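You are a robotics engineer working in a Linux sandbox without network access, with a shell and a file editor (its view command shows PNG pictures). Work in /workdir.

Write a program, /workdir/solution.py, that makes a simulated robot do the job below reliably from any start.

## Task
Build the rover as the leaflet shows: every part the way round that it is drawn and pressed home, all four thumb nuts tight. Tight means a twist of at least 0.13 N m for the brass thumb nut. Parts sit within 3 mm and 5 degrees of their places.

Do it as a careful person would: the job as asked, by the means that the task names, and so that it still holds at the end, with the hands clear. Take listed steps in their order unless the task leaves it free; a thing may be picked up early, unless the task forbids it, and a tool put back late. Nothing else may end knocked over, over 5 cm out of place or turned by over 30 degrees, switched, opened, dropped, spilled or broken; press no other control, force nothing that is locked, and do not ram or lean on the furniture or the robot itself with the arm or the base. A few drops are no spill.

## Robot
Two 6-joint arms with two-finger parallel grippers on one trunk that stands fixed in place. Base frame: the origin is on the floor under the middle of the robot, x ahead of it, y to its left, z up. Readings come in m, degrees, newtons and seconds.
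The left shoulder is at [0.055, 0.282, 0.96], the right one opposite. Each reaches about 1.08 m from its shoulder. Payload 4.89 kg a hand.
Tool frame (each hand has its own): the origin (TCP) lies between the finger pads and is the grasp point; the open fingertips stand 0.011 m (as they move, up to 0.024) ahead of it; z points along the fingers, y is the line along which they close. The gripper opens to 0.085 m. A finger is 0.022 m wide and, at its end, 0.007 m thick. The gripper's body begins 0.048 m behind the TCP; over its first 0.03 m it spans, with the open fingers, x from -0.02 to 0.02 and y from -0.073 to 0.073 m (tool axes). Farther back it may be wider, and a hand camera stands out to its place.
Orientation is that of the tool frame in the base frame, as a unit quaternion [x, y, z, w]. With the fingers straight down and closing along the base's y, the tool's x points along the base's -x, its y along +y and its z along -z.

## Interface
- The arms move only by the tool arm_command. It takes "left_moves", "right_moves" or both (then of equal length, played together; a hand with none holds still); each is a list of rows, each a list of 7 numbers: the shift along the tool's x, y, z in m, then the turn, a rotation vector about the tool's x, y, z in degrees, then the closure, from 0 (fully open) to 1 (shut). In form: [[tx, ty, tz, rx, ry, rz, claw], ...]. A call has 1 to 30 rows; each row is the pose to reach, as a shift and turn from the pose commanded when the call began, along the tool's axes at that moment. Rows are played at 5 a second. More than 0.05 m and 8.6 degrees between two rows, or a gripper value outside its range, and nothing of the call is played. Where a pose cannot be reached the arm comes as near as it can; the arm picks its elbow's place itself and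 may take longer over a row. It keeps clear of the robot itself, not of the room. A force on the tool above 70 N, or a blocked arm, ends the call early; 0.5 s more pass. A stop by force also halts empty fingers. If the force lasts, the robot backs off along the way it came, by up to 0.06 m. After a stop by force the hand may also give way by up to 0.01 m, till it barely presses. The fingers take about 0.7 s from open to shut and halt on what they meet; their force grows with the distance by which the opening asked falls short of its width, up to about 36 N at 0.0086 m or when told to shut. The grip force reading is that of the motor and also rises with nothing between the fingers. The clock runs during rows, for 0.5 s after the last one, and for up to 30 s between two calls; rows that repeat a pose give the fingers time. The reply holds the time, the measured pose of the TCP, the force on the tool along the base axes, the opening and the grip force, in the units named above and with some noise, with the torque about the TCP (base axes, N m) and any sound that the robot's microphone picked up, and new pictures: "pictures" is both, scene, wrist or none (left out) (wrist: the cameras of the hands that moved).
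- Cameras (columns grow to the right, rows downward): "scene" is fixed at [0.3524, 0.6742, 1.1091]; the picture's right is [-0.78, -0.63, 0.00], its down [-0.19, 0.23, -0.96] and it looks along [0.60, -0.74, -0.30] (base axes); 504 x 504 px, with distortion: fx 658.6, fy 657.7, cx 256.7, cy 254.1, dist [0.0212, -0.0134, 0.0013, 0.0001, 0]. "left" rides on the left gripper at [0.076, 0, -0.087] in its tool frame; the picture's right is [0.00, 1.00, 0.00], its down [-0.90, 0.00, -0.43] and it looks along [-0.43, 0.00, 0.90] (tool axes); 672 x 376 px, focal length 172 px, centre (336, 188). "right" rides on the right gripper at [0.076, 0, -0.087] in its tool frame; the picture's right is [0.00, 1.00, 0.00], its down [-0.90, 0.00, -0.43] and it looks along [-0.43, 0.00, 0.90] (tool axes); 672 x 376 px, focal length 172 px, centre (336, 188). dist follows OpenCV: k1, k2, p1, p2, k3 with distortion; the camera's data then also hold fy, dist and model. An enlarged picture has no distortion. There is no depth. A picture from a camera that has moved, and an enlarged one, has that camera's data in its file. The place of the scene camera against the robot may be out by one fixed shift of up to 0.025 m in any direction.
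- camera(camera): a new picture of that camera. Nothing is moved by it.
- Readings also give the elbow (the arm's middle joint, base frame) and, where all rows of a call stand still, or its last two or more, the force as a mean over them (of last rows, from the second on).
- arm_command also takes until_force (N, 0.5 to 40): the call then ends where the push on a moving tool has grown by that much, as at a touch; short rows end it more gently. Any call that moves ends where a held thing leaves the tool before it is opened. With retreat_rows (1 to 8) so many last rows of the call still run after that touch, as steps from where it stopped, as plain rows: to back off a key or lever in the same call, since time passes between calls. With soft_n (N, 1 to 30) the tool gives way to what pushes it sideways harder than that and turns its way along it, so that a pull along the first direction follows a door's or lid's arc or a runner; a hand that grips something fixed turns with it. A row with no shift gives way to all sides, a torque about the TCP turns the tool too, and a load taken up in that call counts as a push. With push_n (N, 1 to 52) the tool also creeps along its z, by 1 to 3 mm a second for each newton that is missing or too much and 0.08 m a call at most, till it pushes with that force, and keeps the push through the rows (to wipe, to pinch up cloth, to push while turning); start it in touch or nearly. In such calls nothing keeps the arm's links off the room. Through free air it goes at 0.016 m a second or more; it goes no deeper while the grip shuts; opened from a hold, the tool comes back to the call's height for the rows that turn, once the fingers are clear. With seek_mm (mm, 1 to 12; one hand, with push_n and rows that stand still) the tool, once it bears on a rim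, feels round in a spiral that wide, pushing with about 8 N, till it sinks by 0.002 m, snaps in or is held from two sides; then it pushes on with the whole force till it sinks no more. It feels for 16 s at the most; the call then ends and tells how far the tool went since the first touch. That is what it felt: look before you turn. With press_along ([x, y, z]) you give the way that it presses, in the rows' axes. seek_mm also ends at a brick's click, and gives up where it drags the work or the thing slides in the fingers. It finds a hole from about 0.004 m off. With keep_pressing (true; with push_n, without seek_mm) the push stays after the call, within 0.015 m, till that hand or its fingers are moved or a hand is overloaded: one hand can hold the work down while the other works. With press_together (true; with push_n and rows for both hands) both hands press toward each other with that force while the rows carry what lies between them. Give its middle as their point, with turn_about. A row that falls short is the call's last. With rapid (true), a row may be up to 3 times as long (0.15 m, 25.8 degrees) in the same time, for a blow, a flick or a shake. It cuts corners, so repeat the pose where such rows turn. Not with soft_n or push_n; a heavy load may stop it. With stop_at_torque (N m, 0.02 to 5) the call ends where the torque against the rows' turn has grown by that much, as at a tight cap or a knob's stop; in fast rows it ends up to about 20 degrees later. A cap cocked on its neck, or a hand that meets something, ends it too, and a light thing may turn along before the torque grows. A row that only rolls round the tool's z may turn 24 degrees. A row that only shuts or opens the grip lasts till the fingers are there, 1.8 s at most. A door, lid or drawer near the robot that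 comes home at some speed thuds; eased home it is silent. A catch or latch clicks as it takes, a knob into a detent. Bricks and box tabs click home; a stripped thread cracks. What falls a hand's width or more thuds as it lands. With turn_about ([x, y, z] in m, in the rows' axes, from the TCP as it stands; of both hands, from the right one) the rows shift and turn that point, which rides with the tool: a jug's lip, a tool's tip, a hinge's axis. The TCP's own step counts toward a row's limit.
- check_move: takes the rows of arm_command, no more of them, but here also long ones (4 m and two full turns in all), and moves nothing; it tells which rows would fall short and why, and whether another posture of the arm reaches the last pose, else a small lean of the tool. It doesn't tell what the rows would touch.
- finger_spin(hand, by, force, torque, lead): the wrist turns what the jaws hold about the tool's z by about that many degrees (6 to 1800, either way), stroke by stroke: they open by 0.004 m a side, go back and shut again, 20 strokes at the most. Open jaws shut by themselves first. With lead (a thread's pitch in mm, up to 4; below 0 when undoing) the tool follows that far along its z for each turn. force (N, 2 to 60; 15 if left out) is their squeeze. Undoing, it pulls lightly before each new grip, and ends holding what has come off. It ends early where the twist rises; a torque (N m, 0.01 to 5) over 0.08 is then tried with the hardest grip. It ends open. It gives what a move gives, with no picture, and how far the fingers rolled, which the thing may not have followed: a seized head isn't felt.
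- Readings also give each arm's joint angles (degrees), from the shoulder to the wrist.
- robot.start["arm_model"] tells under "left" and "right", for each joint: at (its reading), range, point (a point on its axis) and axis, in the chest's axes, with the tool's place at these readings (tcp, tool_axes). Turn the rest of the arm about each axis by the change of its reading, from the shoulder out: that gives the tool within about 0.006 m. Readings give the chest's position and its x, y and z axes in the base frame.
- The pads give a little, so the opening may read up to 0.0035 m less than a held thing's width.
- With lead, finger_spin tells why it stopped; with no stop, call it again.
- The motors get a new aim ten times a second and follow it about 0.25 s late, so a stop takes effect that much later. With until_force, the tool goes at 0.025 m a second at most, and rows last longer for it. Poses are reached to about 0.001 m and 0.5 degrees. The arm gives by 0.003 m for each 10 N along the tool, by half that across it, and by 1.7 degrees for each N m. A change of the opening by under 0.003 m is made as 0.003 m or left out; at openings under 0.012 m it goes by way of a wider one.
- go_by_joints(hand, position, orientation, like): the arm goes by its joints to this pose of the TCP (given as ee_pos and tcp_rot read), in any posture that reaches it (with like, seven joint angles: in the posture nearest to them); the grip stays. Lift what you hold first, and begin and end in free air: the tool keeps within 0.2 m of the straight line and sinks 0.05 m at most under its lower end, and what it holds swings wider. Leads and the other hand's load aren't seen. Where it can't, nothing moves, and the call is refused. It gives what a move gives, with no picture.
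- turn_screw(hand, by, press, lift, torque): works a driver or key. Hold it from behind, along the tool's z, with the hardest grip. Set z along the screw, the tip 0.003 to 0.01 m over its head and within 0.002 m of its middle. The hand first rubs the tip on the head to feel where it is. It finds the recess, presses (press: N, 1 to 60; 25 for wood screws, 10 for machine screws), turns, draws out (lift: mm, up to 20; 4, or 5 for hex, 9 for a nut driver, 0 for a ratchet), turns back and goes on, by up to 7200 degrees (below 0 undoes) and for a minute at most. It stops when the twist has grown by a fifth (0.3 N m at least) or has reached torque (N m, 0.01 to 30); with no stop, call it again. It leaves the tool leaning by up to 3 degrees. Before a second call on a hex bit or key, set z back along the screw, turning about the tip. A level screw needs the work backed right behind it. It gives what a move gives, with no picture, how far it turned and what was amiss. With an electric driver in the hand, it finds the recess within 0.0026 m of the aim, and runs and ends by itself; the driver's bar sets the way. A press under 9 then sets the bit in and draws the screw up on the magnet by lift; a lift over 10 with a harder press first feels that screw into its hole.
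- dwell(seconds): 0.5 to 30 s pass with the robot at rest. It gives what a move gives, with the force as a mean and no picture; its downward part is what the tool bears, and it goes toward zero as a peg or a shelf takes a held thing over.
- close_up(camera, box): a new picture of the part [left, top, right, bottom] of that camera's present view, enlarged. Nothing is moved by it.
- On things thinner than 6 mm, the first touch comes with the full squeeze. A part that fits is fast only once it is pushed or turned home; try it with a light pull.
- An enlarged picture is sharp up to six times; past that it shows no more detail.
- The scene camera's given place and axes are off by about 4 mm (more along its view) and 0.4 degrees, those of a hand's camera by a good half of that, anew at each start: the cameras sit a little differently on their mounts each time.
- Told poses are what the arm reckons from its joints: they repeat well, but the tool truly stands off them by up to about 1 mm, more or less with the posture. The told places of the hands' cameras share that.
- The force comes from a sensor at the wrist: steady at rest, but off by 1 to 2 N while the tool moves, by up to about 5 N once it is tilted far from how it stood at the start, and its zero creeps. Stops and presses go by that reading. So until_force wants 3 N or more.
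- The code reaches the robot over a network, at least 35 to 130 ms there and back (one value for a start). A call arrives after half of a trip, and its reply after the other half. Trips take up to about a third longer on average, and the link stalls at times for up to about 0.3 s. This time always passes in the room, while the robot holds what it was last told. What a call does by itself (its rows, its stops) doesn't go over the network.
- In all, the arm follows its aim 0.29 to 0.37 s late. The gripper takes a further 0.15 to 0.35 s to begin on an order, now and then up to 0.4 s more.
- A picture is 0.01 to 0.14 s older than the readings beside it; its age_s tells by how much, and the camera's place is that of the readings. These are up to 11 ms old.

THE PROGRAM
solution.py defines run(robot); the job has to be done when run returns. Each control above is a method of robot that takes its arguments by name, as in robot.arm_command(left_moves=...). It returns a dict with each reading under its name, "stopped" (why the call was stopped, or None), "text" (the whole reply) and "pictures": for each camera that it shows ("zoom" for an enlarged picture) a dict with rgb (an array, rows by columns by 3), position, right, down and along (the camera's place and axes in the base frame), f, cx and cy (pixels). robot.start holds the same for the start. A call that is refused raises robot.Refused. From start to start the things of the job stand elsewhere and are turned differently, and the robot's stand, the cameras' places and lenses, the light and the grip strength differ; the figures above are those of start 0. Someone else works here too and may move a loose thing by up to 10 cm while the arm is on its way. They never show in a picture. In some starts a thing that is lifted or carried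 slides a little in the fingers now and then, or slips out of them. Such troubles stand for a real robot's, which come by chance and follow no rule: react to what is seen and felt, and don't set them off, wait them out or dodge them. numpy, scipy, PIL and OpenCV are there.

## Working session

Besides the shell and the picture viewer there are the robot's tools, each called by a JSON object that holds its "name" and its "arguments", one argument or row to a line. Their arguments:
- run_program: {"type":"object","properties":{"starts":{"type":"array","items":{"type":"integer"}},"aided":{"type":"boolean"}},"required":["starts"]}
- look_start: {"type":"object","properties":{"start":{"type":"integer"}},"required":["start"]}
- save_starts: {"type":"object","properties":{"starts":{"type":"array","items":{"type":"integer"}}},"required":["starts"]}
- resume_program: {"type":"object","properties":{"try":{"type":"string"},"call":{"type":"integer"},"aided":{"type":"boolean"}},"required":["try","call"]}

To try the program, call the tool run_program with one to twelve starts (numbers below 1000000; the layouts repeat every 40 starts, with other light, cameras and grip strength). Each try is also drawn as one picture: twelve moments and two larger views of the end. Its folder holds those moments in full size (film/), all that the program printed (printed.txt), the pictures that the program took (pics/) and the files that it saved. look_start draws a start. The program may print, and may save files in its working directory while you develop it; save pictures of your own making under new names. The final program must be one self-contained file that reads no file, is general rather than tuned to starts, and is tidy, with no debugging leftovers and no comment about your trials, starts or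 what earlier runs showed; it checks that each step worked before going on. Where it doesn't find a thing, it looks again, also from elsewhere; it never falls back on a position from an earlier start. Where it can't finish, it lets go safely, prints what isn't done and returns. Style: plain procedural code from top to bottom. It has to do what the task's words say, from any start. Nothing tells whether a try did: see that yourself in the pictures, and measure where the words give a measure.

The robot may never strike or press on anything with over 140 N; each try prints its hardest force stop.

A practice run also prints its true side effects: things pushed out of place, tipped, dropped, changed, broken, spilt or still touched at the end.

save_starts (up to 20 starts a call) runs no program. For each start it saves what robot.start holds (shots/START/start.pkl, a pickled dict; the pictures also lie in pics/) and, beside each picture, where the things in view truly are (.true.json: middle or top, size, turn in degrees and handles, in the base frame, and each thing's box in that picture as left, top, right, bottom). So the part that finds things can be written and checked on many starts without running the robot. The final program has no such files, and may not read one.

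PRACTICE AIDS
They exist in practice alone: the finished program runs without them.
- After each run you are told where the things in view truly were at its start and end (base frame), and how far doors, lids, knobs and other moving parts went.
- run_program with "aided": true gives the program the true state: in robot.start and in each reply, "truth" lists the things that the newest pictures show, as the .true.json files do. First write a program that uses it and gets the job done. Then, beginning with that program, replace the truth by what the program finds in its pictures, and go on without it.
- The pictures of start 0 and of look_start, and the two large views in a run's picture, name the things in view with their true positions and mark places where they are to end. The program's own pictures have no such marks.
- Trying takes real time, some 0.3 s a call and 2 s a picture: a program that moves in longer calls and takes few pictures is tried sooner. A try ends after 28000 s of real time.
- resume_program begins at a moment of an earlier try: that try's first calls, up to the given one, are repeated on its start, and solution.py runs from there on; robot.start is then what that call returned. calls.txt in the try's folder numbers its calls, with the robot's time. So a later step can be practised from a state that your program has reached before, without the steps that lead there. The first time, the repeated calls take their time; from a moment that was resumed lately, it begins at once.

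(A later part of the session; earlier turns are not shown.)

```bash
cd /workdir && cat src/e_finding.py
```

```text
# ---------------------------------------------------------------- finding things

# What to look for: per kind its key colour, middle and radius (mm) of the patch of that colour, the axes that may point up.
LOOKS = {
    "tan tray": ("tan", (0, 0, 5), 110, [Z]),
    "white tray": ("white", (0, 0, 5), 110, [Z]),
    "chassis": ("black", (0, 0, 17), 60, [Z]),
    "deck": ("teal", (0, 0, 3), 55, [Z]),
    "wheel": ("black", (0, 0, 0), 16, [Y, -Z, unit([0, 0.6, 1])]),
    "red motor": ("yellow", (0, 12, 14), 12, [Z, X, -X, -Z]),
    "blue motor": ("yellow", (0, 12, 14), 12, [Z, X, -X, -Z]),
    "battery": ("orange", (0, 6, 10), 14, [Z, X, -X]),
    "board": ("red", (0, 0, 1), 22, [Z, -Z, unit([0.65, 0, 1]), unit([-0.65, 0, 1])]),
    "bumper": ("red", (0, 0, 5), 14, [Z, Y, -Z, unit([0, 1, 0.8])]),
    "sensor": ("blue", (0, -5, 14), 12, [-Y, unit([0, -1, -0.7]), unit([0, -1, 0.5]), Y, Z]),
    "lamp": ("amber", (0, 0, 12), 8, [Y, Z]),
    "nut": ("brass", (0, 0, 7), 9, [Z, -Z, unit([0, 0.55, 1])]),
}
ROUND = ("wheel", "spacer", "nut", "lamp")
COUNT = {kind: {"wheel": 2, "spacer": 4, "nut": 4}.get(kind, 1) for kind in SHAPES}
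LEVEL = ("tan tray", "white tray", "chassis", "leaflet")
SURE = {kind: 0.1 if kind in LEVEL else {"board": 0.18, "spacer": 0.3, "nut": 0.28}.get(kind, 0.25) for kind in SHAPES}
FREE, FLAT = (20, 20, 20, 30, 30, 30), (20, 20, 0.001, 0.001, 0.001, 30)


@functools.cache
def corners_of(kind):
    points = np.vstack([solid["corners"] for solid in SHAPES[kind]])
    return points[ConvexHull(points).vertices]


def middle_of(kind):
    return (corners_of(kind).min(0) + corners_of(kind).max(0)) / 2


def centre(thing):
    return apply(thing["pose"], middle_of(thing["kind"]))


def size_of(kind):
    return norm(corners_of(kind) - middle_of(kind)).max()


def foot(kind, pose):
    return apply(pose, corners_of(kind))[:, 2].min()


def trays_among(things):
    return [thing for thing in things if "tray" in thing["kind"]]


def beyond_rim(things, point):
    """How far a point is outside the middle line of a tray's rim; below zero within a tray."""
    return min([1.0] + [(abs(apply(inv(tray["pose"]), point)[:2]) - RIM).max() for tray in trays_among(things)])


def floor_at(things, point):
    """The height of the table, or of the floor of the tray that lies at a point."""
    return TABLE + 0.005 * (beyond_rim(things, point) < 1.7 * MM)


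def along_sight(picture, point, height):
    """The point at a height that the picture shows in the same place."""
    eye = lens(picture)[:3, 3]
    return eye + (point - eye) * (height - eye[2]) / (point[2] - eye[2])


def level_grid(middle, half, cell):
    """Points of a level grid, indexed [x, y]."""
    counts = np.round(np.broadcast_to(half, 2) / cell)
    x, y = np.meshgrid(*(np.arange(-n, n + 1) * cell for n in counts), indexing="ij")
    return middle + np.stack([x, y, 0 * x], -1)


def tints_at(picture, points):
    """The picture's tints where it shows these points, and whether it does."""
    spots = pixels(picture, apply(inv(lens(picture)), points))
    return tint(sample(picture["rgb"], spots)), inside(picture, spots)


def balance(picture):
    """Log gains for red, green and blue that give the table top its own tint."""
    tints, shown = tints_at(picture, level_grid([0.8, 0, TABLE], (0.2, 0.6), 0.005))
    tints = tints[shown & (tints[..., 2] > 4.5)][:, :2]
    bluish = tints[:, 1] - tints[:, 0]
    usual = np.median(tints[bluish > np.median(bluish)], 0)
    for _ in range(5):
        usual = np.median(tints[norm(tints - usual) < 0.05], 0)
    return 1.1 * np.insert(TABLE_TINT - usual, 1, 0).astype(np.float32)


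def balanced(rgb, gains):
    """The picture with the gains applied, but less so where it is nearly white."""
    return rgb * np.exp(gains * np.clip((255 - rgb.mean(-1, keepdims=True)) / 50, 0, 1))


def patches(picture, colour, radius, area):
    """Points where the picture shows a patch of a colour of about that radius, within an area (middle, half size)."""
    cell = max(radius / 8, MM)
    grid = level_grid(area[0], area[1], cell)
    tints, shown = tints_at(picture, grid)
    like = (likeness(tints, colour) * shown).astype(np.float32)
    blur = [cv2.GaussianBlur(like, (0, 0), k * radius / cell) for k in (0.6, 1.8)]
    stands_out = blur[0] - blur[1]
    peak = (stands_out == ndimage.maximum_filter(stands_out, int(2 * radius / cell) + 1)) & (stands_out > 0.12)
    return grid[peak]


def rings(picture, area, known, rise):
    """Scores and poses of spacers that stand so high over the floor, told by their tops: a bright ring round a dark hole."""
    grid = level_grid([*area[0][:2], TABLE + 0.0305 + rise], area[1], 0.7 * MM)
    tints, shown = tints_at(picture, grid)
    light = cv2.GaussianBlur(tints[..., 2], (0, 0), 1)
    around = [np.roll(light, (round(6.7 * np.cos(a)), round(6.7 * np.sin(a))), (0, 1)) for a in np.arange(12) * np.pi / 6]
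    depth = (np.min(around, 0) - light) * shown * (np.min(around, 0) > 4.9)
    peak = (depth == ndimage.maximum_filter(depth, 9)) & (depth > 0.3)
    tops = [along_sight(picture, top, floor_at(known, top) + 0.028 + rise) for top in grid[peak]]
    return [(score, shift(*top - 0.014 * Z)) for score, top in zip(depth[peak], tops)]


def bars(picture, area, known, rise):
    """The same for lying spacers: a bright bar with shade all round it, which shows on the white tray too."""
    grid = level_grid([*area[0][:2], TABLE + 0.009 + rise], area[1], MM)
    tints, shown = tints_at(picture, grid)
    light, depths = cv2.GaussianBlur(tints[..., 2], (0, 0), 0.5), []
    boxes = [box for a in (-1, 1) for b in (-1, 1) for box in ((15 * a, 2.5 * b, 3, 0.7), (7 * a, 8 * b, 1, 2.5))]
    for yaw in range(0, 180, 10):
        window = apply(turn(Z, -yaw), level_grid(np.zeros(3), 19, 1))[..., :2]
        bar, *rim = (cv2.erode(light, np.uint8((abs(window - box[:2]) <= box[2:]).all(-1))) for box in [(0, 0, 9, 2.5), *boxes])
        depths.append((bar - np.max(rim, 0)) * (bar > 4.9))
    depth, yaws = np.max(depths, 0) * shown * (likeness(tints, "white") > 0.3), 10 * np.argmax(depths, 0)
    peak = (depth == ndimage.maximum_filter(depth, 15)) & (depth > 0.04)
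    middles = [along_sight(picture, middle, floor_at(known, middle) + 0.0065 + rise) for middle in grid[peak]]
    return [(score, shift(*middle) @ turn(Z, yaw) @ turn(Y, 90)) for score, middle, yaw in zip(depth[peak], middles, yaws[peak])]


def stereo(kind, picture, point, pictures):
    """The point on a picture's line of sight at which all pictures show a kind's colour best."""
    colour, _, radius, _ = LOOKS[kind]
    points = np.array([along_sight(picture, point, TABLE + height) for height in np.arange(0.005, 0.09, 0.002)])
    patch = level_grid(np.zeros(3), radius * MM, radius * MM / 3).reshape(-1, 3)
    return points[sum(likeness(tints_at(other, points[:, None] + patch)[0], colour).mean(1) for other in pictures).argmax()]


def all_ways_up(kind):
    heights, around = np.linspace(-1, 1, 50), 2.4 * np.arange(50)
    ups = np.stack([np.sqrt(1 - heights**2) * np.cos(around), np.sqrt(1 - heights**2) * np.sin(around), heights], 1)
    return [turn(X, tilt)[2, :3] for tilt in range(0, 181, 15)] if kind in ROUND else ups


def match(kind, picture, point, floor=None):
    """The poses near a point whose colours suit the picture best, each with its score; on a floor, or else any way up."""
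    key, ups = LOOKS[kind][1], LOOKS[kind][3] if floor else all_ways_up(kind)
    solids = SHAPES[kind]
    eye, cell, slack = lens(picture)[:3, 3], max(size_of(kind) / 13, 0.9 * MM), 5
    grid = level_grid(point, 17 * cell, cell)
    tints, shown = tints_at(picture, level_grid(point, (17 + slack) * cell, cell / 2))
    names = sorted({solid["colour"] for solid in solids} - {"", "steel"})
    like = np.stack([np.where(shown, likeness(tints, name), 0.3) for name in names], -1).astype(np.float32)
    like = np.atleast_3d(cv2.GaussianBlur(like, (3, 3), 1))[::2, ::2]
    labels = np.array([solid["colour"] for solid in solids] + ["-"])
    found = []
    for up in ups:
        rest = swing(up, Z)
        height = point[2] - apply(rest, key)[2] * MM
        if floor:
            height = TABLE if kind in LEVEL else floor + 0.01 * (kind == "deck") - foot(kind, rest)
        scored = []
        yaws = range(-120, -50, 10) if "tray" in kind else range(0, 360, 10)
        for yaw in [0] if kind in ROUND and abs(up[2]) == 1 else yaws:
            pose = turn(Z, yaw) @ rest
            lever = apply(pose, np.array(key) * MM)
            pose = placed(pose, along_sight(picture, point, height + lever[2]) - lever)
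            rays = unit(grid - eye).reshape(-1, 3) @ pose[:3, :3]
            seen = labels[cast(solids, apply(inv(pose), eye), rays)[1]].reshape(grid.shape[:2])
            masks = np.stack([seen == name for name in names], -1)
            areas = masks.sum((0, 1))
            rim = np.atleast_3d(cv2.dilate(masks.astype(np.uint8), np.ones((5, 5)))) * ~masks
            weights = (masks / (areas + 1e-9) - 0.7 * rim / (rim.sum((0, 1)) + 1e-9)) * np.sqrt(areas) / np.sqrt(areas).sum()
            scores = cv2.matchTemplate(like, weights.astype(np.float32), cv2.TM_CCORR)
            offset = (np.array(np.unravel_index(scores.argmax(), scores.shape)) - slack) * cell
            scored.append((scores.max(), shift(*offset) @ pose))
        found.append(max(scored, key=lambda entry: entry[0]))
    return found


def agreement(solids, pose, pictures):
    """How well the pictures bear out solids at a pose: the share of their outline with a fitting edge and colours."""
    total, count, seen = 0.0, 8.0, {}
    for picture in pictures:
        edges = edges_in(picture, solids, pose, 4)
        if len(edges["spots"]) < 5:
            continue
        slack = max(1.0, 0.5 * MM * picture["f"] / np.median(edges["points"][:, 2]))
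        offsets, worth = profiles(picture, edges, int(2 * slack))
        good = (worth * np.exp(-0.5 * (offsets / slack) ** 2)).max(1)
        sides = tint(sample(picture["rgb"], edges["spots"][:, None] + (slack + 2) * edges["normals"][:, None] * [[-1], [1]]))
        for index in set(edges["colour"].ravel()) - {NOTHING, COLOURS.index("steel")}:
            here = edges["colour"] == index
            like = np.sqrt(likeness(sides, COLOURS[index]))
            good *= np.where(here, 0.4 + 0.6 * like, 1).prod(1)
            if here.sum() > 8 and (index != BLACK or len(solids) < 5):
                seen[index] = max(seen.get(index, 0), like[here].mean())
        weight = np.where(edges["colour"][:, 0] == edges["colour"][:, 1], 0.3, 1.0)
        total, count = total + good @ weight, count + weight.sum()
    return total / count * min(1.0, 0.4 + 1.5 * min(seen.values(), default=1))


def showing(pictures, point):
    """The pictures that show a point, of the one hand that sees it best."""
    shown = [p for p in pictures if inside(p, pixels(p, apply(inv(lens(p)), point)), 10)]
    views = [[p for p in shown if p["hand"] == hand] for hand in HANDS]
    return max(views, key=lambda some: sum(norm(lens(p)[:3, 3] - point) ** -3 for p in some))


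def settle_on(kind, pose, pictures, known=()):
    """A thing, fitted to the pictures from a guessed pose, with a score for how well they bear it out."""
    pictures = showing(pictures, pose[:3, 3])
    wide = min(size_of(kind) / MM / 7, 12)
    pose = fit(SHAPES[kind], pose, pictures, (wide + 0.5,), FLAT)
    pose = fit(SHAPES[kind], pose, pictures, (wide + 0.5, wide / 2 + 1, 1.5, 1), FLAT if kind in LEVEL else FREE)
    sunk = max(0.0, floor_at(known, pose[:3, 3]) - 2 * MM - foot(kind, pose)) * (kind not in LEVEL + ("deck",))
    return {"kind": kind, "pose": pose, "score": agreement(SHAPES[kind], pose, pictures) - 20 * sunk}


def relief(kind, pose, pictures):
    """How uneven the upper face of a nut or the bumper looks at least: it is plain but for the collar or the tab."""
    if kind == "nut":
        radii, around = np.linspace(4, 8.3, 16), np.radians(np.arange(0, 360, 12))[:, None]
        face = radii * np.cos(around), radii * np.sin(around), 11 if pose[2, 2] > 0 else 3
    else:
        face = np.linspace(-17, 17, 18)[:, None], np.linspace(-5, 5, 16), 12 if pose[2, 2] > 0 else 0
    points = apply(pose, np.stack(np.broadcast_arrays(*face), -1) * MM)
    light = np.array([tints_at(picture, points)[0][..., 2] for picture in pictures])
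    return np.percentile(np.ptp(light - ndimage.gaussian_filter1d(light, 3, mode="nearest"), axis=2), 80, axis=1).min()


def right_way_round(thing, pictures, known):
    """The thing, or the same turned end for end if the pictures bear that out better."""
    kind, pose = thing["kind"], thing["pose"]
    height, plain = {"nut": (14, 0.1), "bumper": (12, 0.15)}.get(kind, (0, 0))
    reverse = shift(0, 0, height * MM) @ turn(X, 180) if height else shift(*2 * middle_of(kind)[:2]) @ turn(Z, 180)
    other = settle_on(kind, pose @ reverse, pictures, known)
    if height and abs(pose[2, 2]) > (0.7 if kind == "nut" else 0.9):
        note("relief %.2f" % relief(kind, pose, pictures))  #D
        return thing if (relief(kind, pose, pictures) > plain) == (pose[2, 2] < 0) else other
    return max(thing, other, key=lambda one: one["score"])


def explained(things, picture, point, colour):
    """Whether a known thing accounts for a patch of colour at a point."""
    eye = lens(picture)[:3, 3]
    for thing in things:
        solids, back = SHAPES[thing["kind"]], inv(thing["pose"])
        which = cast(solids, apply(back, eye), unit(point - eye)[None] @ back[:3, :3].T)[1][0]
        if which >= 0 and "tray" not in thing["kind"] and (thing["kind"] == "leaflet" or solids[which]["colour"] in (colour, "")):
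            return True
    return False


def overlap(a, b):
    """Whether the middle of one of two things lies within the box of the other, or right over that of its like."""
    for one, other in ((a, b), (b, a)):
        point, box = apply(inv(other["pose"]) @ one["pose"], middle_of(one["kind"])), corners_of(other["kind"])
        if not {a["kind"], b["kind"]} & {"deck", *LEVEL} and (point > box.min(0)).all() and (point < box.max(0)).all():
            return True
    return a["kind"] == b["kind"] and norm((centre(a) - centre(b))[:2]) < 6 * MM


def sightings(kind, picture, pictures, area, known, tumbled):
    """Scores and rough poses for what one of the pictures shows of a kind of thing."""
    if kind == "spacer":
        rises = (0, 0.015, 0.03, 0.05) if tumbled else (0,)
        return [guess for rise in rises for finder in (rings, bars) for guess in finder(picture, area, known, rise)]
    colour, _, radius, _ = LOOKS[kind]
    points = [point for point in patches(picture, colour, radius * MM, area) if not explained(known, picture, point, colour)]
    places = [(stereo(kind, picture, point, pictures), None) if tumbled else (point, floor_at(known, point)) for point in points]
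    return [guess for place in places for guess in match(kind, picture, *place) if guess[0] > 0.2]


def guesses_for(kind, pictures, area, known, tumbled):
    """Rough poses for a kind of thing, the most promising first."""
    guesses = [guess for picture in pictures for guess in sightings(kind, picture, pictures, area, known, tumbled)]
    if COUNT[kind] > 1 or tumbled:
        reach, spread = ((5, 3), FREE) if tumbled else ((2,), FLAT)
        guesses = sorted(guesses, key=lambda guess: -guess[0])[: 60 if tumbled else None]
        guesses = [(0, fit(SHAPES[kind], pose, showing(pictures, pose[:3, 3]), reach, spread)) for _, pose in guesses]
        guesses = [(agreement(SHAPES[kind], pose, showing(pictures, pose[:3, 3])), pose) for _, pose in guesses]
    return [pose for _, pose in sorted(guesses, key=lambda guess: -guess[0])]


def candidates(kind, pictures, area, known, wanted, tumbled=False):
    """What may be things of a kind within an area, apart from the known things; the best borne out come first."""
    tried = []
    for pose in guesses_for(kind, pictures, area, known, tumbled):
        alike = (norm((pose - old)[:3, 3]) < 0.3 * size_of(kind) and angle(pose[2, :3], old[2, :3]) < 10 for old in tried)
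        if len(tried) < 6 + 5 * wanted and not any(alike):
            tried.append(pose)
    found = []
    for thing in sorted((settle_on(kind, pose, pictures, known) for pose in tried), key=lambda thing: -thing["score"]):
        if not any(overlap(thing, other) for other in known + found):
            found.append(thing)
    return found


def discover(kind, pictures, area, known, tumbled=False):
    """A list with the one thing of a kind that the pictures show best, or an empty one."""
    return [thing for thing in candidates(kind, pictures, area, known, 1, tumbled)[:1] if thing["score"] > SURE[kind]]


def find_leaflet(tray, pictures):
    """The leaflet stands behind the tan tray and to its left."""
    guesses = [shift(*tray[:3, 3]) @ shift(x, y) @ turn(Z, yaw) for x in (0.18, 0.21) for y in (0.22, 0.26, 0.3) for yaw in (-5, 5)]
    return max((settle_on("leaflet", pose, pictures) for pose in guesses), key=lambda thing: thing["score"])


def calibrate(hand, thing, pictures):
    """Fits a level thing and the place of a hand's camera on its mount together."""
    spread = np.r_[FLAT, [2] * 3, [0.25] * 3] * np.tile(np.repeat([MM, np.radians(1)], 3), 2)
    for reach in (8, 6, 4, 3, 2, 1.5, 1):
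        axes = shift(*thing["pose"][:3, 3])
        terms = []
        for picture in pictures:
            term = edge_term(picture, SHAPES[thing["kind"]], thing["pose"], reach * MM)
            if term:
                terms.append({**term, "slopes": np.hstack([term["slopes"] @ carried(inv(lens(picture)) @ axes), -term["slopes"]])})
        off = np.r_[np.zeros(6), CORRECTION[hand][:3, 3], np.radians(rotvec(CORRECTION[hand]))]
        step = best_step(terms, np.diag(1 / spread**2), -off)
        thing["pose"] = axes @ nudge(step[:6]) @ inv(axes) @ thing["pose"]
        CORRECTION[hand] = CORRECTION[hand] @ nudge(step[6:])
```

```bash
cd /workdir && cat src/i_handling.py
```

```text
# ---------------------------------------------------------------- picking up and putting down

HOVER = 0.035
PITCH, TIGHT, STROKE = 0.8, 0.19, 165  # the nuts' lead (mm) and torque (N m), and the wrist's roll either way (degrees)


def way_out(pose):
    """The most upward direction in which the fingers slide off what they hold."""
    return unit(Z - pose[:3, 1] * pose[2, 1])


def raised(pose, height=HOVER):
    return shift(*height * way_out(pose)) @ pose


def loose_width(pose, width, things):
    """How wide the fingers can stand round a width at a pose, among things."""
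    ground = ground_of(things)
    return min(85, width + 2 * next((gap for gap in (7, 4.5) if crowding(ground, pose[None], width, gap)[0] < 4), 2.5))


def pick(thing, move, lift=HOVER):
    """Takes a thing as planned, after a last look from just above it."""
    hand, kind, grasp, width = move["hand"], thing["kind"], move["grasp"], move["width"]
    loose = loose_width(move["from"] @ grasp, width, THINGS)
    CLAW[hand] = closure(loose)
    travel(**{hand: raised(move["from"] @ grasp)})
    pictures = behind([snap(hand, centre(thing), size_of(kind) + 0.01)], neighbours(thing))
    pose = fit(SHAPES[kind], move["from"], pictures, (2.5, 1.5, 1), (1.5, 1.5, 0.4, 0.1, 0.1, 1))
    score = agreement(SHAPES[kind], pose, pictures)
    note("pick", kind, hand, "width", width, loose, "last look", ps(shift(*(pose - move["from"])[:3, 3])), "%.2f" % score)  #D
    keep("pick", kind, pictures, pose)  #D
    if score < 0.7 * SURE[kind]:
        raise Trouble(f"the {kind} is not where it was")
    goal = pose @ grasp
    feel_along(hand, [raised(goal, 0.022), goal], 6)
    if norm((tool(hand) - goal)[:3, 3]) < 2.5 * MM:
        grip(hand, 0)
    off = inv(tool(hand)) @ goal
    note("gripped", ps(off), opening(hand))  #D
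    if not (CLAW[hand] == 1 and -move["slack"] < opening(hand) - width < 2.5):
        grip(hand, max(loose, min(opening(hand) + 4, 85)))
        glide(hand, raised(tool(hand)))
        raise Trouble(f"the fingers missed the {kind}")
    THINGS[:] = THINGS if kind == "chassis" else besides(thing)
    in_hand = shift(off[0, 3], 0, off[2, 3]) @ turn(Y, rotvec(off)[1]) @ inv(grasp)
    HELD[hand] = {"kind": kind, "pose": in_hand, "expected": in_hand, "width": opening(hand)}
    NOW["picked from"] = pose
    glide(hand, shift(0, 0, lift) @ tool(hand), 0.012)


def held_pose(hand):
    return tool(hand) @ HELD[hand]["pose"]


def in_shade(kind):
    """A part's solids as they look under the arm, where white may be any grey."""
    return [{**solid, "colour": solid["colour"].replace("white", "steel")} for solid in SHAPES[kind]]


def check_hold(hand, others=()):
    """Looks how the part sits in the fingers, and whether it has slid in them."""
    load, grasp = HELD[hand], tool(hand)
    kind, solids = load["kind"], in_shade(load["kind"])
    pictures = behind([snap(hand, apply(held_pose(hand), middle_of(kind)), 0.8 * size_of(kind) + 0.008)], others)
    pose = fit(solids, grasp @ load["expected"], pictures, (3, 2, 1.2, 0.7), (0.5, 1.5, 0.2, 0.4, 0.8, 0.4), grasp)
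    score = agreement(solids, pose, pictures)
    starts = [shift(0, 0, drop) @ grasp @ turn(Y, tip) @ load["expected"] for drop in (0, -0.004, -0.008) for tip in (0, -12, 12)]
    slid = [fit(solids, start, pictures, (5, 3, 1.5, 1), (4, 1.5, 4, 0.4, 12, 0.4), grasp) for start in starts]
    slid_score, slid_pose = max(((agreement(solids, other, pictures), other) for other in slid), key=lambda entry: entry[0])
    note("hold", kind, ps(hand_change(grasp, pose, load)), "%.2f" % score, "slid", ps(hand_change(grasp, slid_pose, load)), "%.2f" % slid_score)  #D
    keep("hold", kind, pictures, pose, prior=grasp @ load["expected"], slid=slid_pose, tool=grasp)  #D
    has_slid = slid_score > 1.1 * score + 0.02
    if has_slid:
        pose, score, load["expected"] = slid_pose, slid_score, inv(grasp) @ slid_pose
    if score < (0.1 if kind == "lamp" else 0.7 * SURE[kind]):  # the fingers hide most of the lamp
        raise Trouble(f"the {kind} has turned in the fingers")
    load["pose"] = inv(grasp) @ pose
    return has_slid


def release(hand):
    """Opens the fingers and lifts them off; returns the thing as it was left."""
    thing = {"kind": HELD[hand]["kind"], "pose": held_pose(hand), "score": 1.0}
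    HELD[hand] = None
    others = besides(rover()) if thing["kind"] == "chassis" else THINGS
    grip(hand, loose_width(tool(hand), round(opening(hand)), others + [thing]))
    glide(hand, raised(tool(hand), 0.045), 0.012)
    return thing


def lower(hand, goal):
    """Lowers the held part onto a place and leaves it there."""
    target = goal @ inv(HELD[hand]["pose"])
    feel_along(hand, [raised(target, height) for height in (0.018, 0.003, 0.0015, 0, -0.0015)], 8)
    note("put down", ps(shift(*(held_pose(hand) - goal)[:3, 3])))  #D
    thing = release(hand)
    if thing["kind"] == "chassis":
        rover().update(thing)
    else:
        THINGS.append(thing)


def put_down(hand, goal):
    travel(**{hand: raised(goal @ inv(HELD[hand]["pose"]), 0.025)})
    check_hold(hand)
    lower(hand, goal)


def wedged(thing):
    """Whether a part stands astride a tray's rim and is sunk onto it."""
    upright = thing["kind"] == "spacer" and abs(thing["pose"][2, 2]) > 0.93
    return upright and abs(beyond_rim(THINGS, centre(thing))) < 4.5 * MM and centre(thing)[2] < TABLE + 0.0235


def tug(thing, move):
    """Pulls at a wedged part, by so little that the tray is not carried off with it."""
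    pick(thing, move, 0.018)
    glide(move["hand"], shift(0, 0, -0.014) @ tool(move["hand"]), 0.012)
    THINGS.append(release(move["hand"]))


def set_aside(hand):
    """Lays the held part down, the way up that it is, wherever there is room."""
    load, ground = HELD[hand], ground_of(THINGS)
    goals = np.array(way_stations(load["kind"], THINGS, ground, [held_pose(hand)], held_pose(hand)[:3, 3]) + [NOW["picked from"]])
    tools = goals @ inv(load["pose"])
    costs = strain(ground, hand, tools) + np.minimum(crowding(ground, tools, round(load["width"])), 10)
    costs += 3 * exposure(ground, goals[:, :3, 3])
    costs[-1] += 15
    best = np.argmin(np.minimum(costs, 100) + norm(goals[:, :3, 3] - NOW["picked from"][:3, 3]) * 3)
    travel(**{hand: raised(tools[best], 0.04)})
    lower(hand, goals[best])


# ---------------------------------------------------------------- fitting parts into the rover

# Where the shut fingers press a part home (mm, in the rover's frame).
PUSH_POINTS = {
    "battery": (0, -26, 34),
    "bumper": (0, 76, 36),
    "red motor": (36, -18, 39.5),
    "blue motor": (-36, -18, 39.5),
    "board": (0, -8, 61.5),
    "sensor": (0, 67.5, 76.4),
    "lamp": (0, -72, 75.6),
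}
# Where the other hand may hold the rover down while a part is made fast.
HOLD_POINTS = {
    "bumper": [(0, -68, 17), (0, -38, 34)],
    "nut": [(x, y, 48) for x in (-26, 26) for y in (-48, 17)],
    "sensor": [(0, -72, 55)],
}


def find_rover(hand, seat, others=()):
    """Puts the rover's pose right by a look at one of its seats from where the hand is."""
    others = [{"kind": HELD[hand]["kind"], "pose": held_pose(hand)}] if HELD[hand] else others
    last = placed(rover()["pose"], [*rover()["pose"][:2, 3], TABLE])
    pictures = behind([snap(hand, apply(last, seat[:3, 3]), 0.06)], others)
    found = []
    for x, y in ((0, 0), (3, 0), (-3, 0), (0, 4), (0, -4), (9, 0), (-9, 0), (0, 9), (0, -9), (15, 0), (-15, 0)):
        if len(found) < 3 or max(score for score, _ in found) < 0.45:
            pose = fit(SHAPES["chassis"], last @ shift(x * MM, y * MM), pictures, (6, 3, 1.5, 1), (5, 5, 0.4, 0.15, 0.15, 3))
            found.append((agreement(SHAPES["chassis"], pose, pictures), pose))
    score, pose = max(found, key=lambda entry: entry[0])
    note("rover", ps(pose), "%.2f" % score)  #D
    keep("rover", "chassis", pictures, pose, prior=rover()["pose"], others=list(others))  #D
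    if score < (0.14 if norm((pose - last)[:3, 3]) < 2.5 * MM else 0.2):
        raise Trouble("the rover is not where it was")
    rover()["pose"] = placed(turn(Z, heading(pose[:3, 0])), pose[:3, 3])


def short_of(hand, goal, seat):
    """Where the held part is from its goal, along the seat's axes in mm."""
    return (rover()["pose"] @ seat)[:3, :3].T @ (held_pose(hand) - rover()["pose"] @ goal)[:3, 3] / MM


def press(hand, way, force, count=6, aside=np.zeros(3), **options):
    """Pushes against a direction with a force for so many rows, drifting aside meanwhile."""
    spin = tool(hand)[:3, :3]
    steps = [shift(*share * aside @ spin) for share in np.linspace(0, 1, count)]
    return act(hand, steps, push_n=force, press_along=(-way @ spin).tolist(), **options)


def line_up(hand, goal, seat, gap):
    """The tool's pose that has the held part so far out of its seat."""
    return rover()["pose"] @ shift(*gap * seat[:3, 2]) @ goal @ inv(HELD[hand]["pose"])


def aim(hand, goal, seat):
    """Looks at the held part and at its seat, and sees that the hand can still bring them together."""
    slid = check_hold(hand, [rover()])
    find_rover(hand, seat)
    ground, last = ground_of(THINGS), line_up(hand, goal, seat, 0.003)[None]
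    if slid and strain(ground, hand, last, 1.0)[0] + crowding(ground, last, round(HELD[hand]["width"]), 0)[0] == np.inf:
        raise Trouble(f"the {HELD[hand]['kind']} cannot be put in as it is held")


def bring_to(hand, goal, seat, gap):
    """Carries the held part to a gap before its seat, looking at the rover before it comes near."""
    top = apply(rover()["pose"], corners_of("chassis"))[:, 2].max()
    low = line_up(hand, goal, seat, gap)
    height = max(0.005, top + 0.008 - foot(HELD[hand]["kind"], low @ HELD[hand]["pose"]))
    travel(**{hand: shift(0, 0, height) @ low})
    aim(hand, goal, seat)
    low = line_up(hand, goal, seat, gap)
    over = placed(low, [*low[:2, 3], tool(hand)[2, 3]])
    play({hand: sweep(hand, tool(hand), over, 0.01, 3) + sweep(hand, over, low, 0.015)})
    if height > 0.015 or angle(over[:3, 2], tool(hand)[:3, 2]) > 3:
        aim(hand, goal, seat)
    note("lined up", short_of(hand, goal, seat))  #D


def slide_in(hand, goal, seat, depth):
    """Feels the held part into its seat, as far as it goes lightly."""
    kind, gap = HELD[hand]["kind"], (depth + 5) * MM
    bring_to(hand, goal, seat, gap)
    for _ in range(2):
        way = (rover()["pose"] @ seat)[:3, 2]
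        feel_along(hand, [line_up(hand, goal, seat, out) for out in np.linspace(gap - 0.002, max(-0.5 * MM, gap - 0.016), 5)], 12)
        if kind == "wheel":
            find_rover(hand, seat)
        note("went in", short_of(hand, goal, seat), NOW[hand + "_wrist_force"])  #D
        if short_of(hand, goal, seat)[2] > depth - 2.5 and kind != "wheel":
            press(hand, way, 10, seek_mm=3)
            note("sought", short_of(hand, goal, seat), NOW[hand + "_wrist_force"])  #D
        left = short_of(hand, goal, seat)[2]
        if left <= depth - (1.4 if kind == "wheel" else 2.5):
            if left > 5 and kind != "wheel":
                feel_along(hand, [shift(*-way * (left + 0.5) * MM) @ tool(hand)], 12)
            return way
        glide(hand, line_up(hand, goal, seat, gap))
        aim(hand, goal, seat)
    raise Trouble(f"the {kind} did not go in")


def easiest(poses, width, hands=HANDS):
    """The hand and the pose, among these in the rover's frame, that are the least awkward."""
    tools, ground = rover()["pose"] @ np.array(poses), ground_of(THINGS)
    room = crowding(ground, shift(0, 0, 0.006) @ tools, width, 0)
    costs = [strain(ground, hand, tools) + np.minimum(room, 20) + norm((tool(hand) - tools[0])[:3, 3]) * 3 for hand in hands]
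    rolls = [abs(posture(hand, tools)["roll"] - roll(hand)) / 200 for hand in hands]
    hand, index = np.unravel_index(np.argmin(np.add(costs, rolls)), np.shape(costs))
    note("easiest", hands[hand], room[index], costs[hand][index])  #D
    return hands[hand], poses[index]


def steadying(spots, point, hands):
    """The hand that can press on one of some spots while the other works from above at a point, and its pose."""
    ground, working = ground_of(THINGS), shift(*point) @ DOWN
    leans = [tool_down(yaw, lean, toward) for yaw in range(0, 360, 30) for lean in (20, 32, 44) for toward in range(0, 360, 30)]
    tools = np.array([placed(lean, spot) @ shift(0, 0, -fingertip(0) * MM) for spot in spots for lean in leans])
    points = (apply(tools, np.vstack(gripper_points(0, 0))[::3]) - point) / MM
    room = (norm(points[..., :2]) - np.interp(points[..., 2], [2, 17, 62, 72], [28, 50, 68, 102])).min(1)
    costs = np.where(room > 15, 100 / np.maximum(room, 1), np.inf) + (angle(tools[:, :3, 2], -Z) / 40) ** 2
    costs[costs < np.inf] += crowding(ground, shift(0, 0, 0.012) @ tools[costs < np.inf], 0, 0)
    totals = []
    for hand in hands:
        joints, others = posture(hand, tools)["joints"], posture(OTHER[hand], working)["joints"]
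        apart = SIDE[hand] * (joints[..., 1, None] - others[:, 1])
        both = strain(ground, hand, tools) + strain(ground, OTHER[hand], working[None])
        totals.append(costs + both + np.maximum(0.2 - apart.min((1, 2)), 0) / 0.02)
    hand, index = np.unravel_index(np.argmin(totals), np.shape(totals))
    note("steadying", hands[hand], "room %.0f" % room[index], "tilt %.0f" % angle(tools[index, :3, 2], -Z), np.min(totals, 1))  #D
    if totals[hand][index] == np.inf:
        raise Trouble("the work cannot be held down")
    return hands[hand], tools[index]


def hold_down(spots, point, force, hands=HANDS):
    """Sets one hand on the work to keep it from tipping or turning; returns the hand that is free to work at a point."""
    helper, pose = steadying(spots, point, hands)
    CLAW[helper] = 1.0
    travel(**{helper: shift(0, 0, 0.02) @ pose})
    feel_along(helper, [shift(0, 0, -0.002) @ pose], 5)
    press(helper, Z, force, keep_pressing=True)
    note("holding", ps(placed(tool(helper) @ inv(pose), (tool(helper) - pose)[:3, 3])))  #D
    return OTHER[helper]


def hold_rover(kind, point, force):
    return hold_down(apply(rover()["pose"], np.array(HOLD_POINTS[kind]) * MM), apply(rover()["pose"], point), force)


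def come_over(hand, pose, kind, seat):
    """Takes the working hand over a pose in the rover's frame and looks, while the other hand holds on if it has to."""
    travel(**{hand: shift(0, 0, 0.03) @ rover()["pose"] @ pose}, **{OTHER[hand]: None} if kind in HOLD_POINTS else {})
    find_rover(hand, seat, [{"kind": kind, "pose": rover()["pose"] @ seat}])


def let_up(hand):
    """Lifts off the hand that held the rover down while this one worked."""
    glide(OTHER[hand], shift(0, 0, 0.04) @ tool(OTHER[hand]), 0.012)
    travel(**{hand: None})


def caught():
    return SOUNDS[-1:] == ["snap"]


def push_home(kind, seat):
    """Presses a part home with the shut fingers, giving way sideways so that it does not jam in its socket."""
    point = (np.array(PUSH_POINTS[kind]) + fingertip(0) * Z) * MM
    hands = [hold_rover(kind, point, 24)] if kind in HOLD_POINTS else HANDS
    hand, pose = easiest([placed(tool_down(yaw), point) for yaw in range(0, 360, 180 if kind == "sensor" else 30)], 0, hands)
    CLAW[hand] = 1.0
    come_over(hand, pose, kind, seat)
    unloaded = force_on(hand)
    feel_along(hand, [shift(0, 0, height) @ rover()["pose"] @ pose for height in (0.02, 0.001)], 8)
    press(hand, Z, 42, 10)
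    for _ in range(0 if kind == "battery" else 3):  # the battery has no catch
        note("pushed", ps(placed(tool(hand) @ inv(rover()["pose"] @ pose), (tool(hand) - rover()["pose"] @ pose)[:3, 3])), force_on(hand) - unloaded, force_on(OTHER[hand]))  #D
        if not caught():
            press(hand, Z, 44, 10, np.clip(force_on(hand) - unloaded, -10, 10) * [1, 1, 0] * 0.3 * MM)
    proud = (tool(hand) - rover()["pose"] @ pose)[2, 3]
    glide(hand, shift(0, 0, 0.06) @ tool(hand))
    if kind in HOLD_POINTS:
        let_up(hand)
    if proud > 3.5 * MM and not caught():
        THINGS.append({"kind": kind, "pose": shift(0, 0, proud) @ rover()["pose"] @ seat, "score": 1.0})
        NOW["on the rim"] = True
        raise Trouble(f"the {kind} rests on the rim of its socket")
    return hand


def pinch_home(seat):
    """Squeezes a wheel onto its motor, with one finger on the hub and one behind the motor."""
    side = np.sign(seat[0, 3])
    poses = np.array([shift(side * 0.056, -0.006, (24.5 + fingertip(45)) * MM) @ tool_down(yaw) for yaw in (-90, 90)])
    hand, pose = easiest(poses, 56)
    CLAW[hand] = closure(57)
    travel(**{hand: shift(0, 0, 0.045) @ rover()["pose"] @ pose})
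    find_rover(hand, seat)
    feel_along(hand, [shift(0, 0, height) @ rover()["pose"] @ pose for height in (0.036, 0)], 8)
    note("pinch at", ps(inv(rover()["pose"] @ pose) @ tool(hand)))  #D
    if norm((tool(hand) - rover()["pose"] @ pose)[:3, 3]) < 4 * MM:
        grip(hand, 0)
    note("pinched", opening(hand), NOW[hand + "_gripper_force"])  #D
    grip(hand, 57)
    glide(hand, shift(0, 0, 0.05) @ tool(hand), 0.012)
    return hand


def spin(hand, width, to, about=STILL, **options):
    """Sets the fingers to a width, then rolls the wrist to an angle about a nut's axis, following the thread."""
    CLAW[hand], axis = closure(width), about[:3, 2]
    angles = np.linspace(0, to - roll(hand), int(abs(to - roll(hand)) / 24) + 2)
    steps = [[*(axis * PITCH * MM * a / 360).tolist(), *(axis * a).tolist(), CLAW[hand]] for a in angles]
    return ask("arm_command", pictures="none", rapid=True, turn_about=about[:3, 3].tolist(), **{hand + "_moves": steps}, **options)


def wound_back(hand, pose):
    """The turn about the vertical after which a tool at a pose has a full stroke before it."""
    return turn(Z, posture(hand, pose)["roll"] + STROKE)


def screw_on(hand, goal, seat):
    """Sets the held nut on its post and starts it on the thread."""
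    goal = goal @ wound_back(hand, line_up(hand, goal, seat, 0))
    bring_to(hand, goal, seat, 0.01)
    stroke = np.array([line_up(hand, goal @ turn(Z, spun), seat, 0) for spun in range(0, 360, 30)])
    if posture(hand, stroke)["stretch"].max() > 0.813 or angle(stroke[0, :3, 2], -Z) > 20:
        raise Trouble("the nut sits askew in the fingers")
    feel_along(hand, [line_up(hand, goal, seat, out * MM) for out in (8, 6, 4, 2, 0.5)], 6)
    note("nut on", short_of(hand, goal, seat), NOW[hand + "_wrist_force"], ps(HELD[hand]["pose"]))  #D
    if not 2.6 < short_of(hand, goal, seat)[2] < 7.5:
        raise Trouble("the nut did not meet its thread")
    spin(hand, 0, STROKE, HELD[hand]["pose"] @ DOWN, stop_at_torque=0.15)
    note("nut started", short_of(hand, goal, seat), NOW[hand + "_wrist_force"])  #D


def comes_off(hand, seat, grasp):
    """Pulls lightly at a nut, and keeps it in the hand if it is not on its thread."""
    grip(hand, 30)
    glide(hand, placed(tool(hand), (rover()["pose"] @ grasp)[:3, 3]))
    nut, before = inv(tool(hand)) @ rover()["pose"] @ seat, tool(hand)
    grip(hand, 0)
    if opening(hand) > 17 and not feel_along(hand, [shift(0, 0, 0.015) @ before], 6):
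        HELD[hand] = {"kind": "nut", "pose": nut, "expected": nut, "width": opening(hand)}
    return bool(HELD[hand])


def tighten(seat):
    """Turns a nut till it stops two strokes in a row, while the other hand holds the rover down."""
    grasp = shift(0, 0, (fingertip(20) + 4.5) * MM) @ DOWN
    hand = hold_rover("nut", (seat @ grasp)[:3, 3], 14)
    grasp = seat @ wound_back(hand, rover()["pose"] @ seat @ grasp) @ grasp
    CLAW[hand] = closure(32)
    come_over(hand, grasp, "nut", seat)
    feel_along(hand, [shift(0, 0, height) @ rover()["pose"] @ grasp for height in (0.02, 0)], 6)
    note("at nut", ps(inv(rover()["pose"] @ grasp) @ tool(hand)))  #D
    stops = 0
    for _ in range(11):
        begun = roll(hand)
        stops = stops + 1 if spin(hand, 0, min(begun + 70 if stops else STROKE, STROKE), stop_at_torque=TIGHT) else 0
        note("stroke", ps(tool(hand)), round(begun), round(roll(hand)), NOW[hand + "_gripper_force"], NOW[OTHER[hand] + "_wrist_force"])  #D
        if stops == 2 or opening(hand) < 17:
            break
        spin(hand, 29, min(roll(hand), STROKE - 70) if stops else -STROKE)
    if stops == 2 or not comes_off(hand, seat, grasp):
        grip(hand, 30)
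    glide(hand, shift(0, 0, 0.045) @ tool(hand), 0.012)
    let_up(hand)
    if stops < 2:
        raise Trouble("the nut did not get tight")
    return hand


def sits_home(kind, seat, pictures):
    """Whether the pictures show a part down in its seat."""
    solids, home, pictures = in_shade(kind), rover()["pose"] @ seat, behind(pictures, [rover()])
    pose = fit(solids, home, pictures, (3, 1.5, 1), (0.4, 0.4, 3, 2, 2, 0.5), home)
    note("seated", ps(inv(home) @ pose), "%.2f" % agreement(solids, pose, pictures), SOUNDS)  #D
    keep("seated", kind, pictures, pose, prior=home)  #D
    return agreement(solids, pose, pictures) > 0.75 * SURE[kind] and (inv(home) @ pose)[2, 3] < 2.5 * MM


def check_seated(hand, kind, seat):
    """Sees that a part is home, by its catch or by a look."""
    find_rover(hand, seat, [{"kind": kind, "pose": rover()["pose"] @ seat}])
    picture = snap(hand, apply(rover()["pose"] @ seat, middle_of(kind)), size_of(kind))
    if not sits_home(kind, seat, [picture]) and not caught():
        raise Trouble(f"the {kind} is not home")


def secure(hand, kind, seat):
    """Makes a part that is in its seat fast: a nut is tightened, and a part with a catch pressed till that is heard."""
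    if kind in HOLD_POINTS:
        find_rover(hand, seat, [{"kind": kind, "pose": rover()["pose"] @ seat}])
    if kind == "nut":
        hand = tighten(seat)
    elif kind == "battery":
        hand = push_home(kind, seat)
    elif kind not in ("spacer", "deck"):
        for _ in range(3):
            if not caught():
                hand = pinch_home(seat) if kind == "wheel" else push_home(kind, seat)
        if not caught():
            print(f"The catch of the {kind} was not heard to take.")
    check_seated(hand, kind, seat)


def fit_part(hand, goal, seat, depth):
    """Puts the held part into its seat."""
    kind = HELD[hand]["kind"]
    SOUNDS.clear()
    if kind == "nut":
        screw_on(hand, goal, seat)
    else:
        way = slide_in(hand, goal, seat, depth)
        if kind in PUSH_POINTS and kind not in HOLD_POINTS:
            press(hand, way, 35, 8)
            note("pressed at", ps(inv(rover()["pose"]) @ tool(hand)))  #D
            press(hand, way, 2, 4)
        note("pressed", short_of(hand, goal, seat), NOW[hand + "_wrist_force"])  #D
        if short_of(hand, goal, seat)[2] > 24:
            glide(hand, line_up(hand, goal, seat, (depth + 5) * MM))
            raise Trouble(f"something is in the way of the {kind}")
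    release(hand)
    secure(hand, kind, seat)
```

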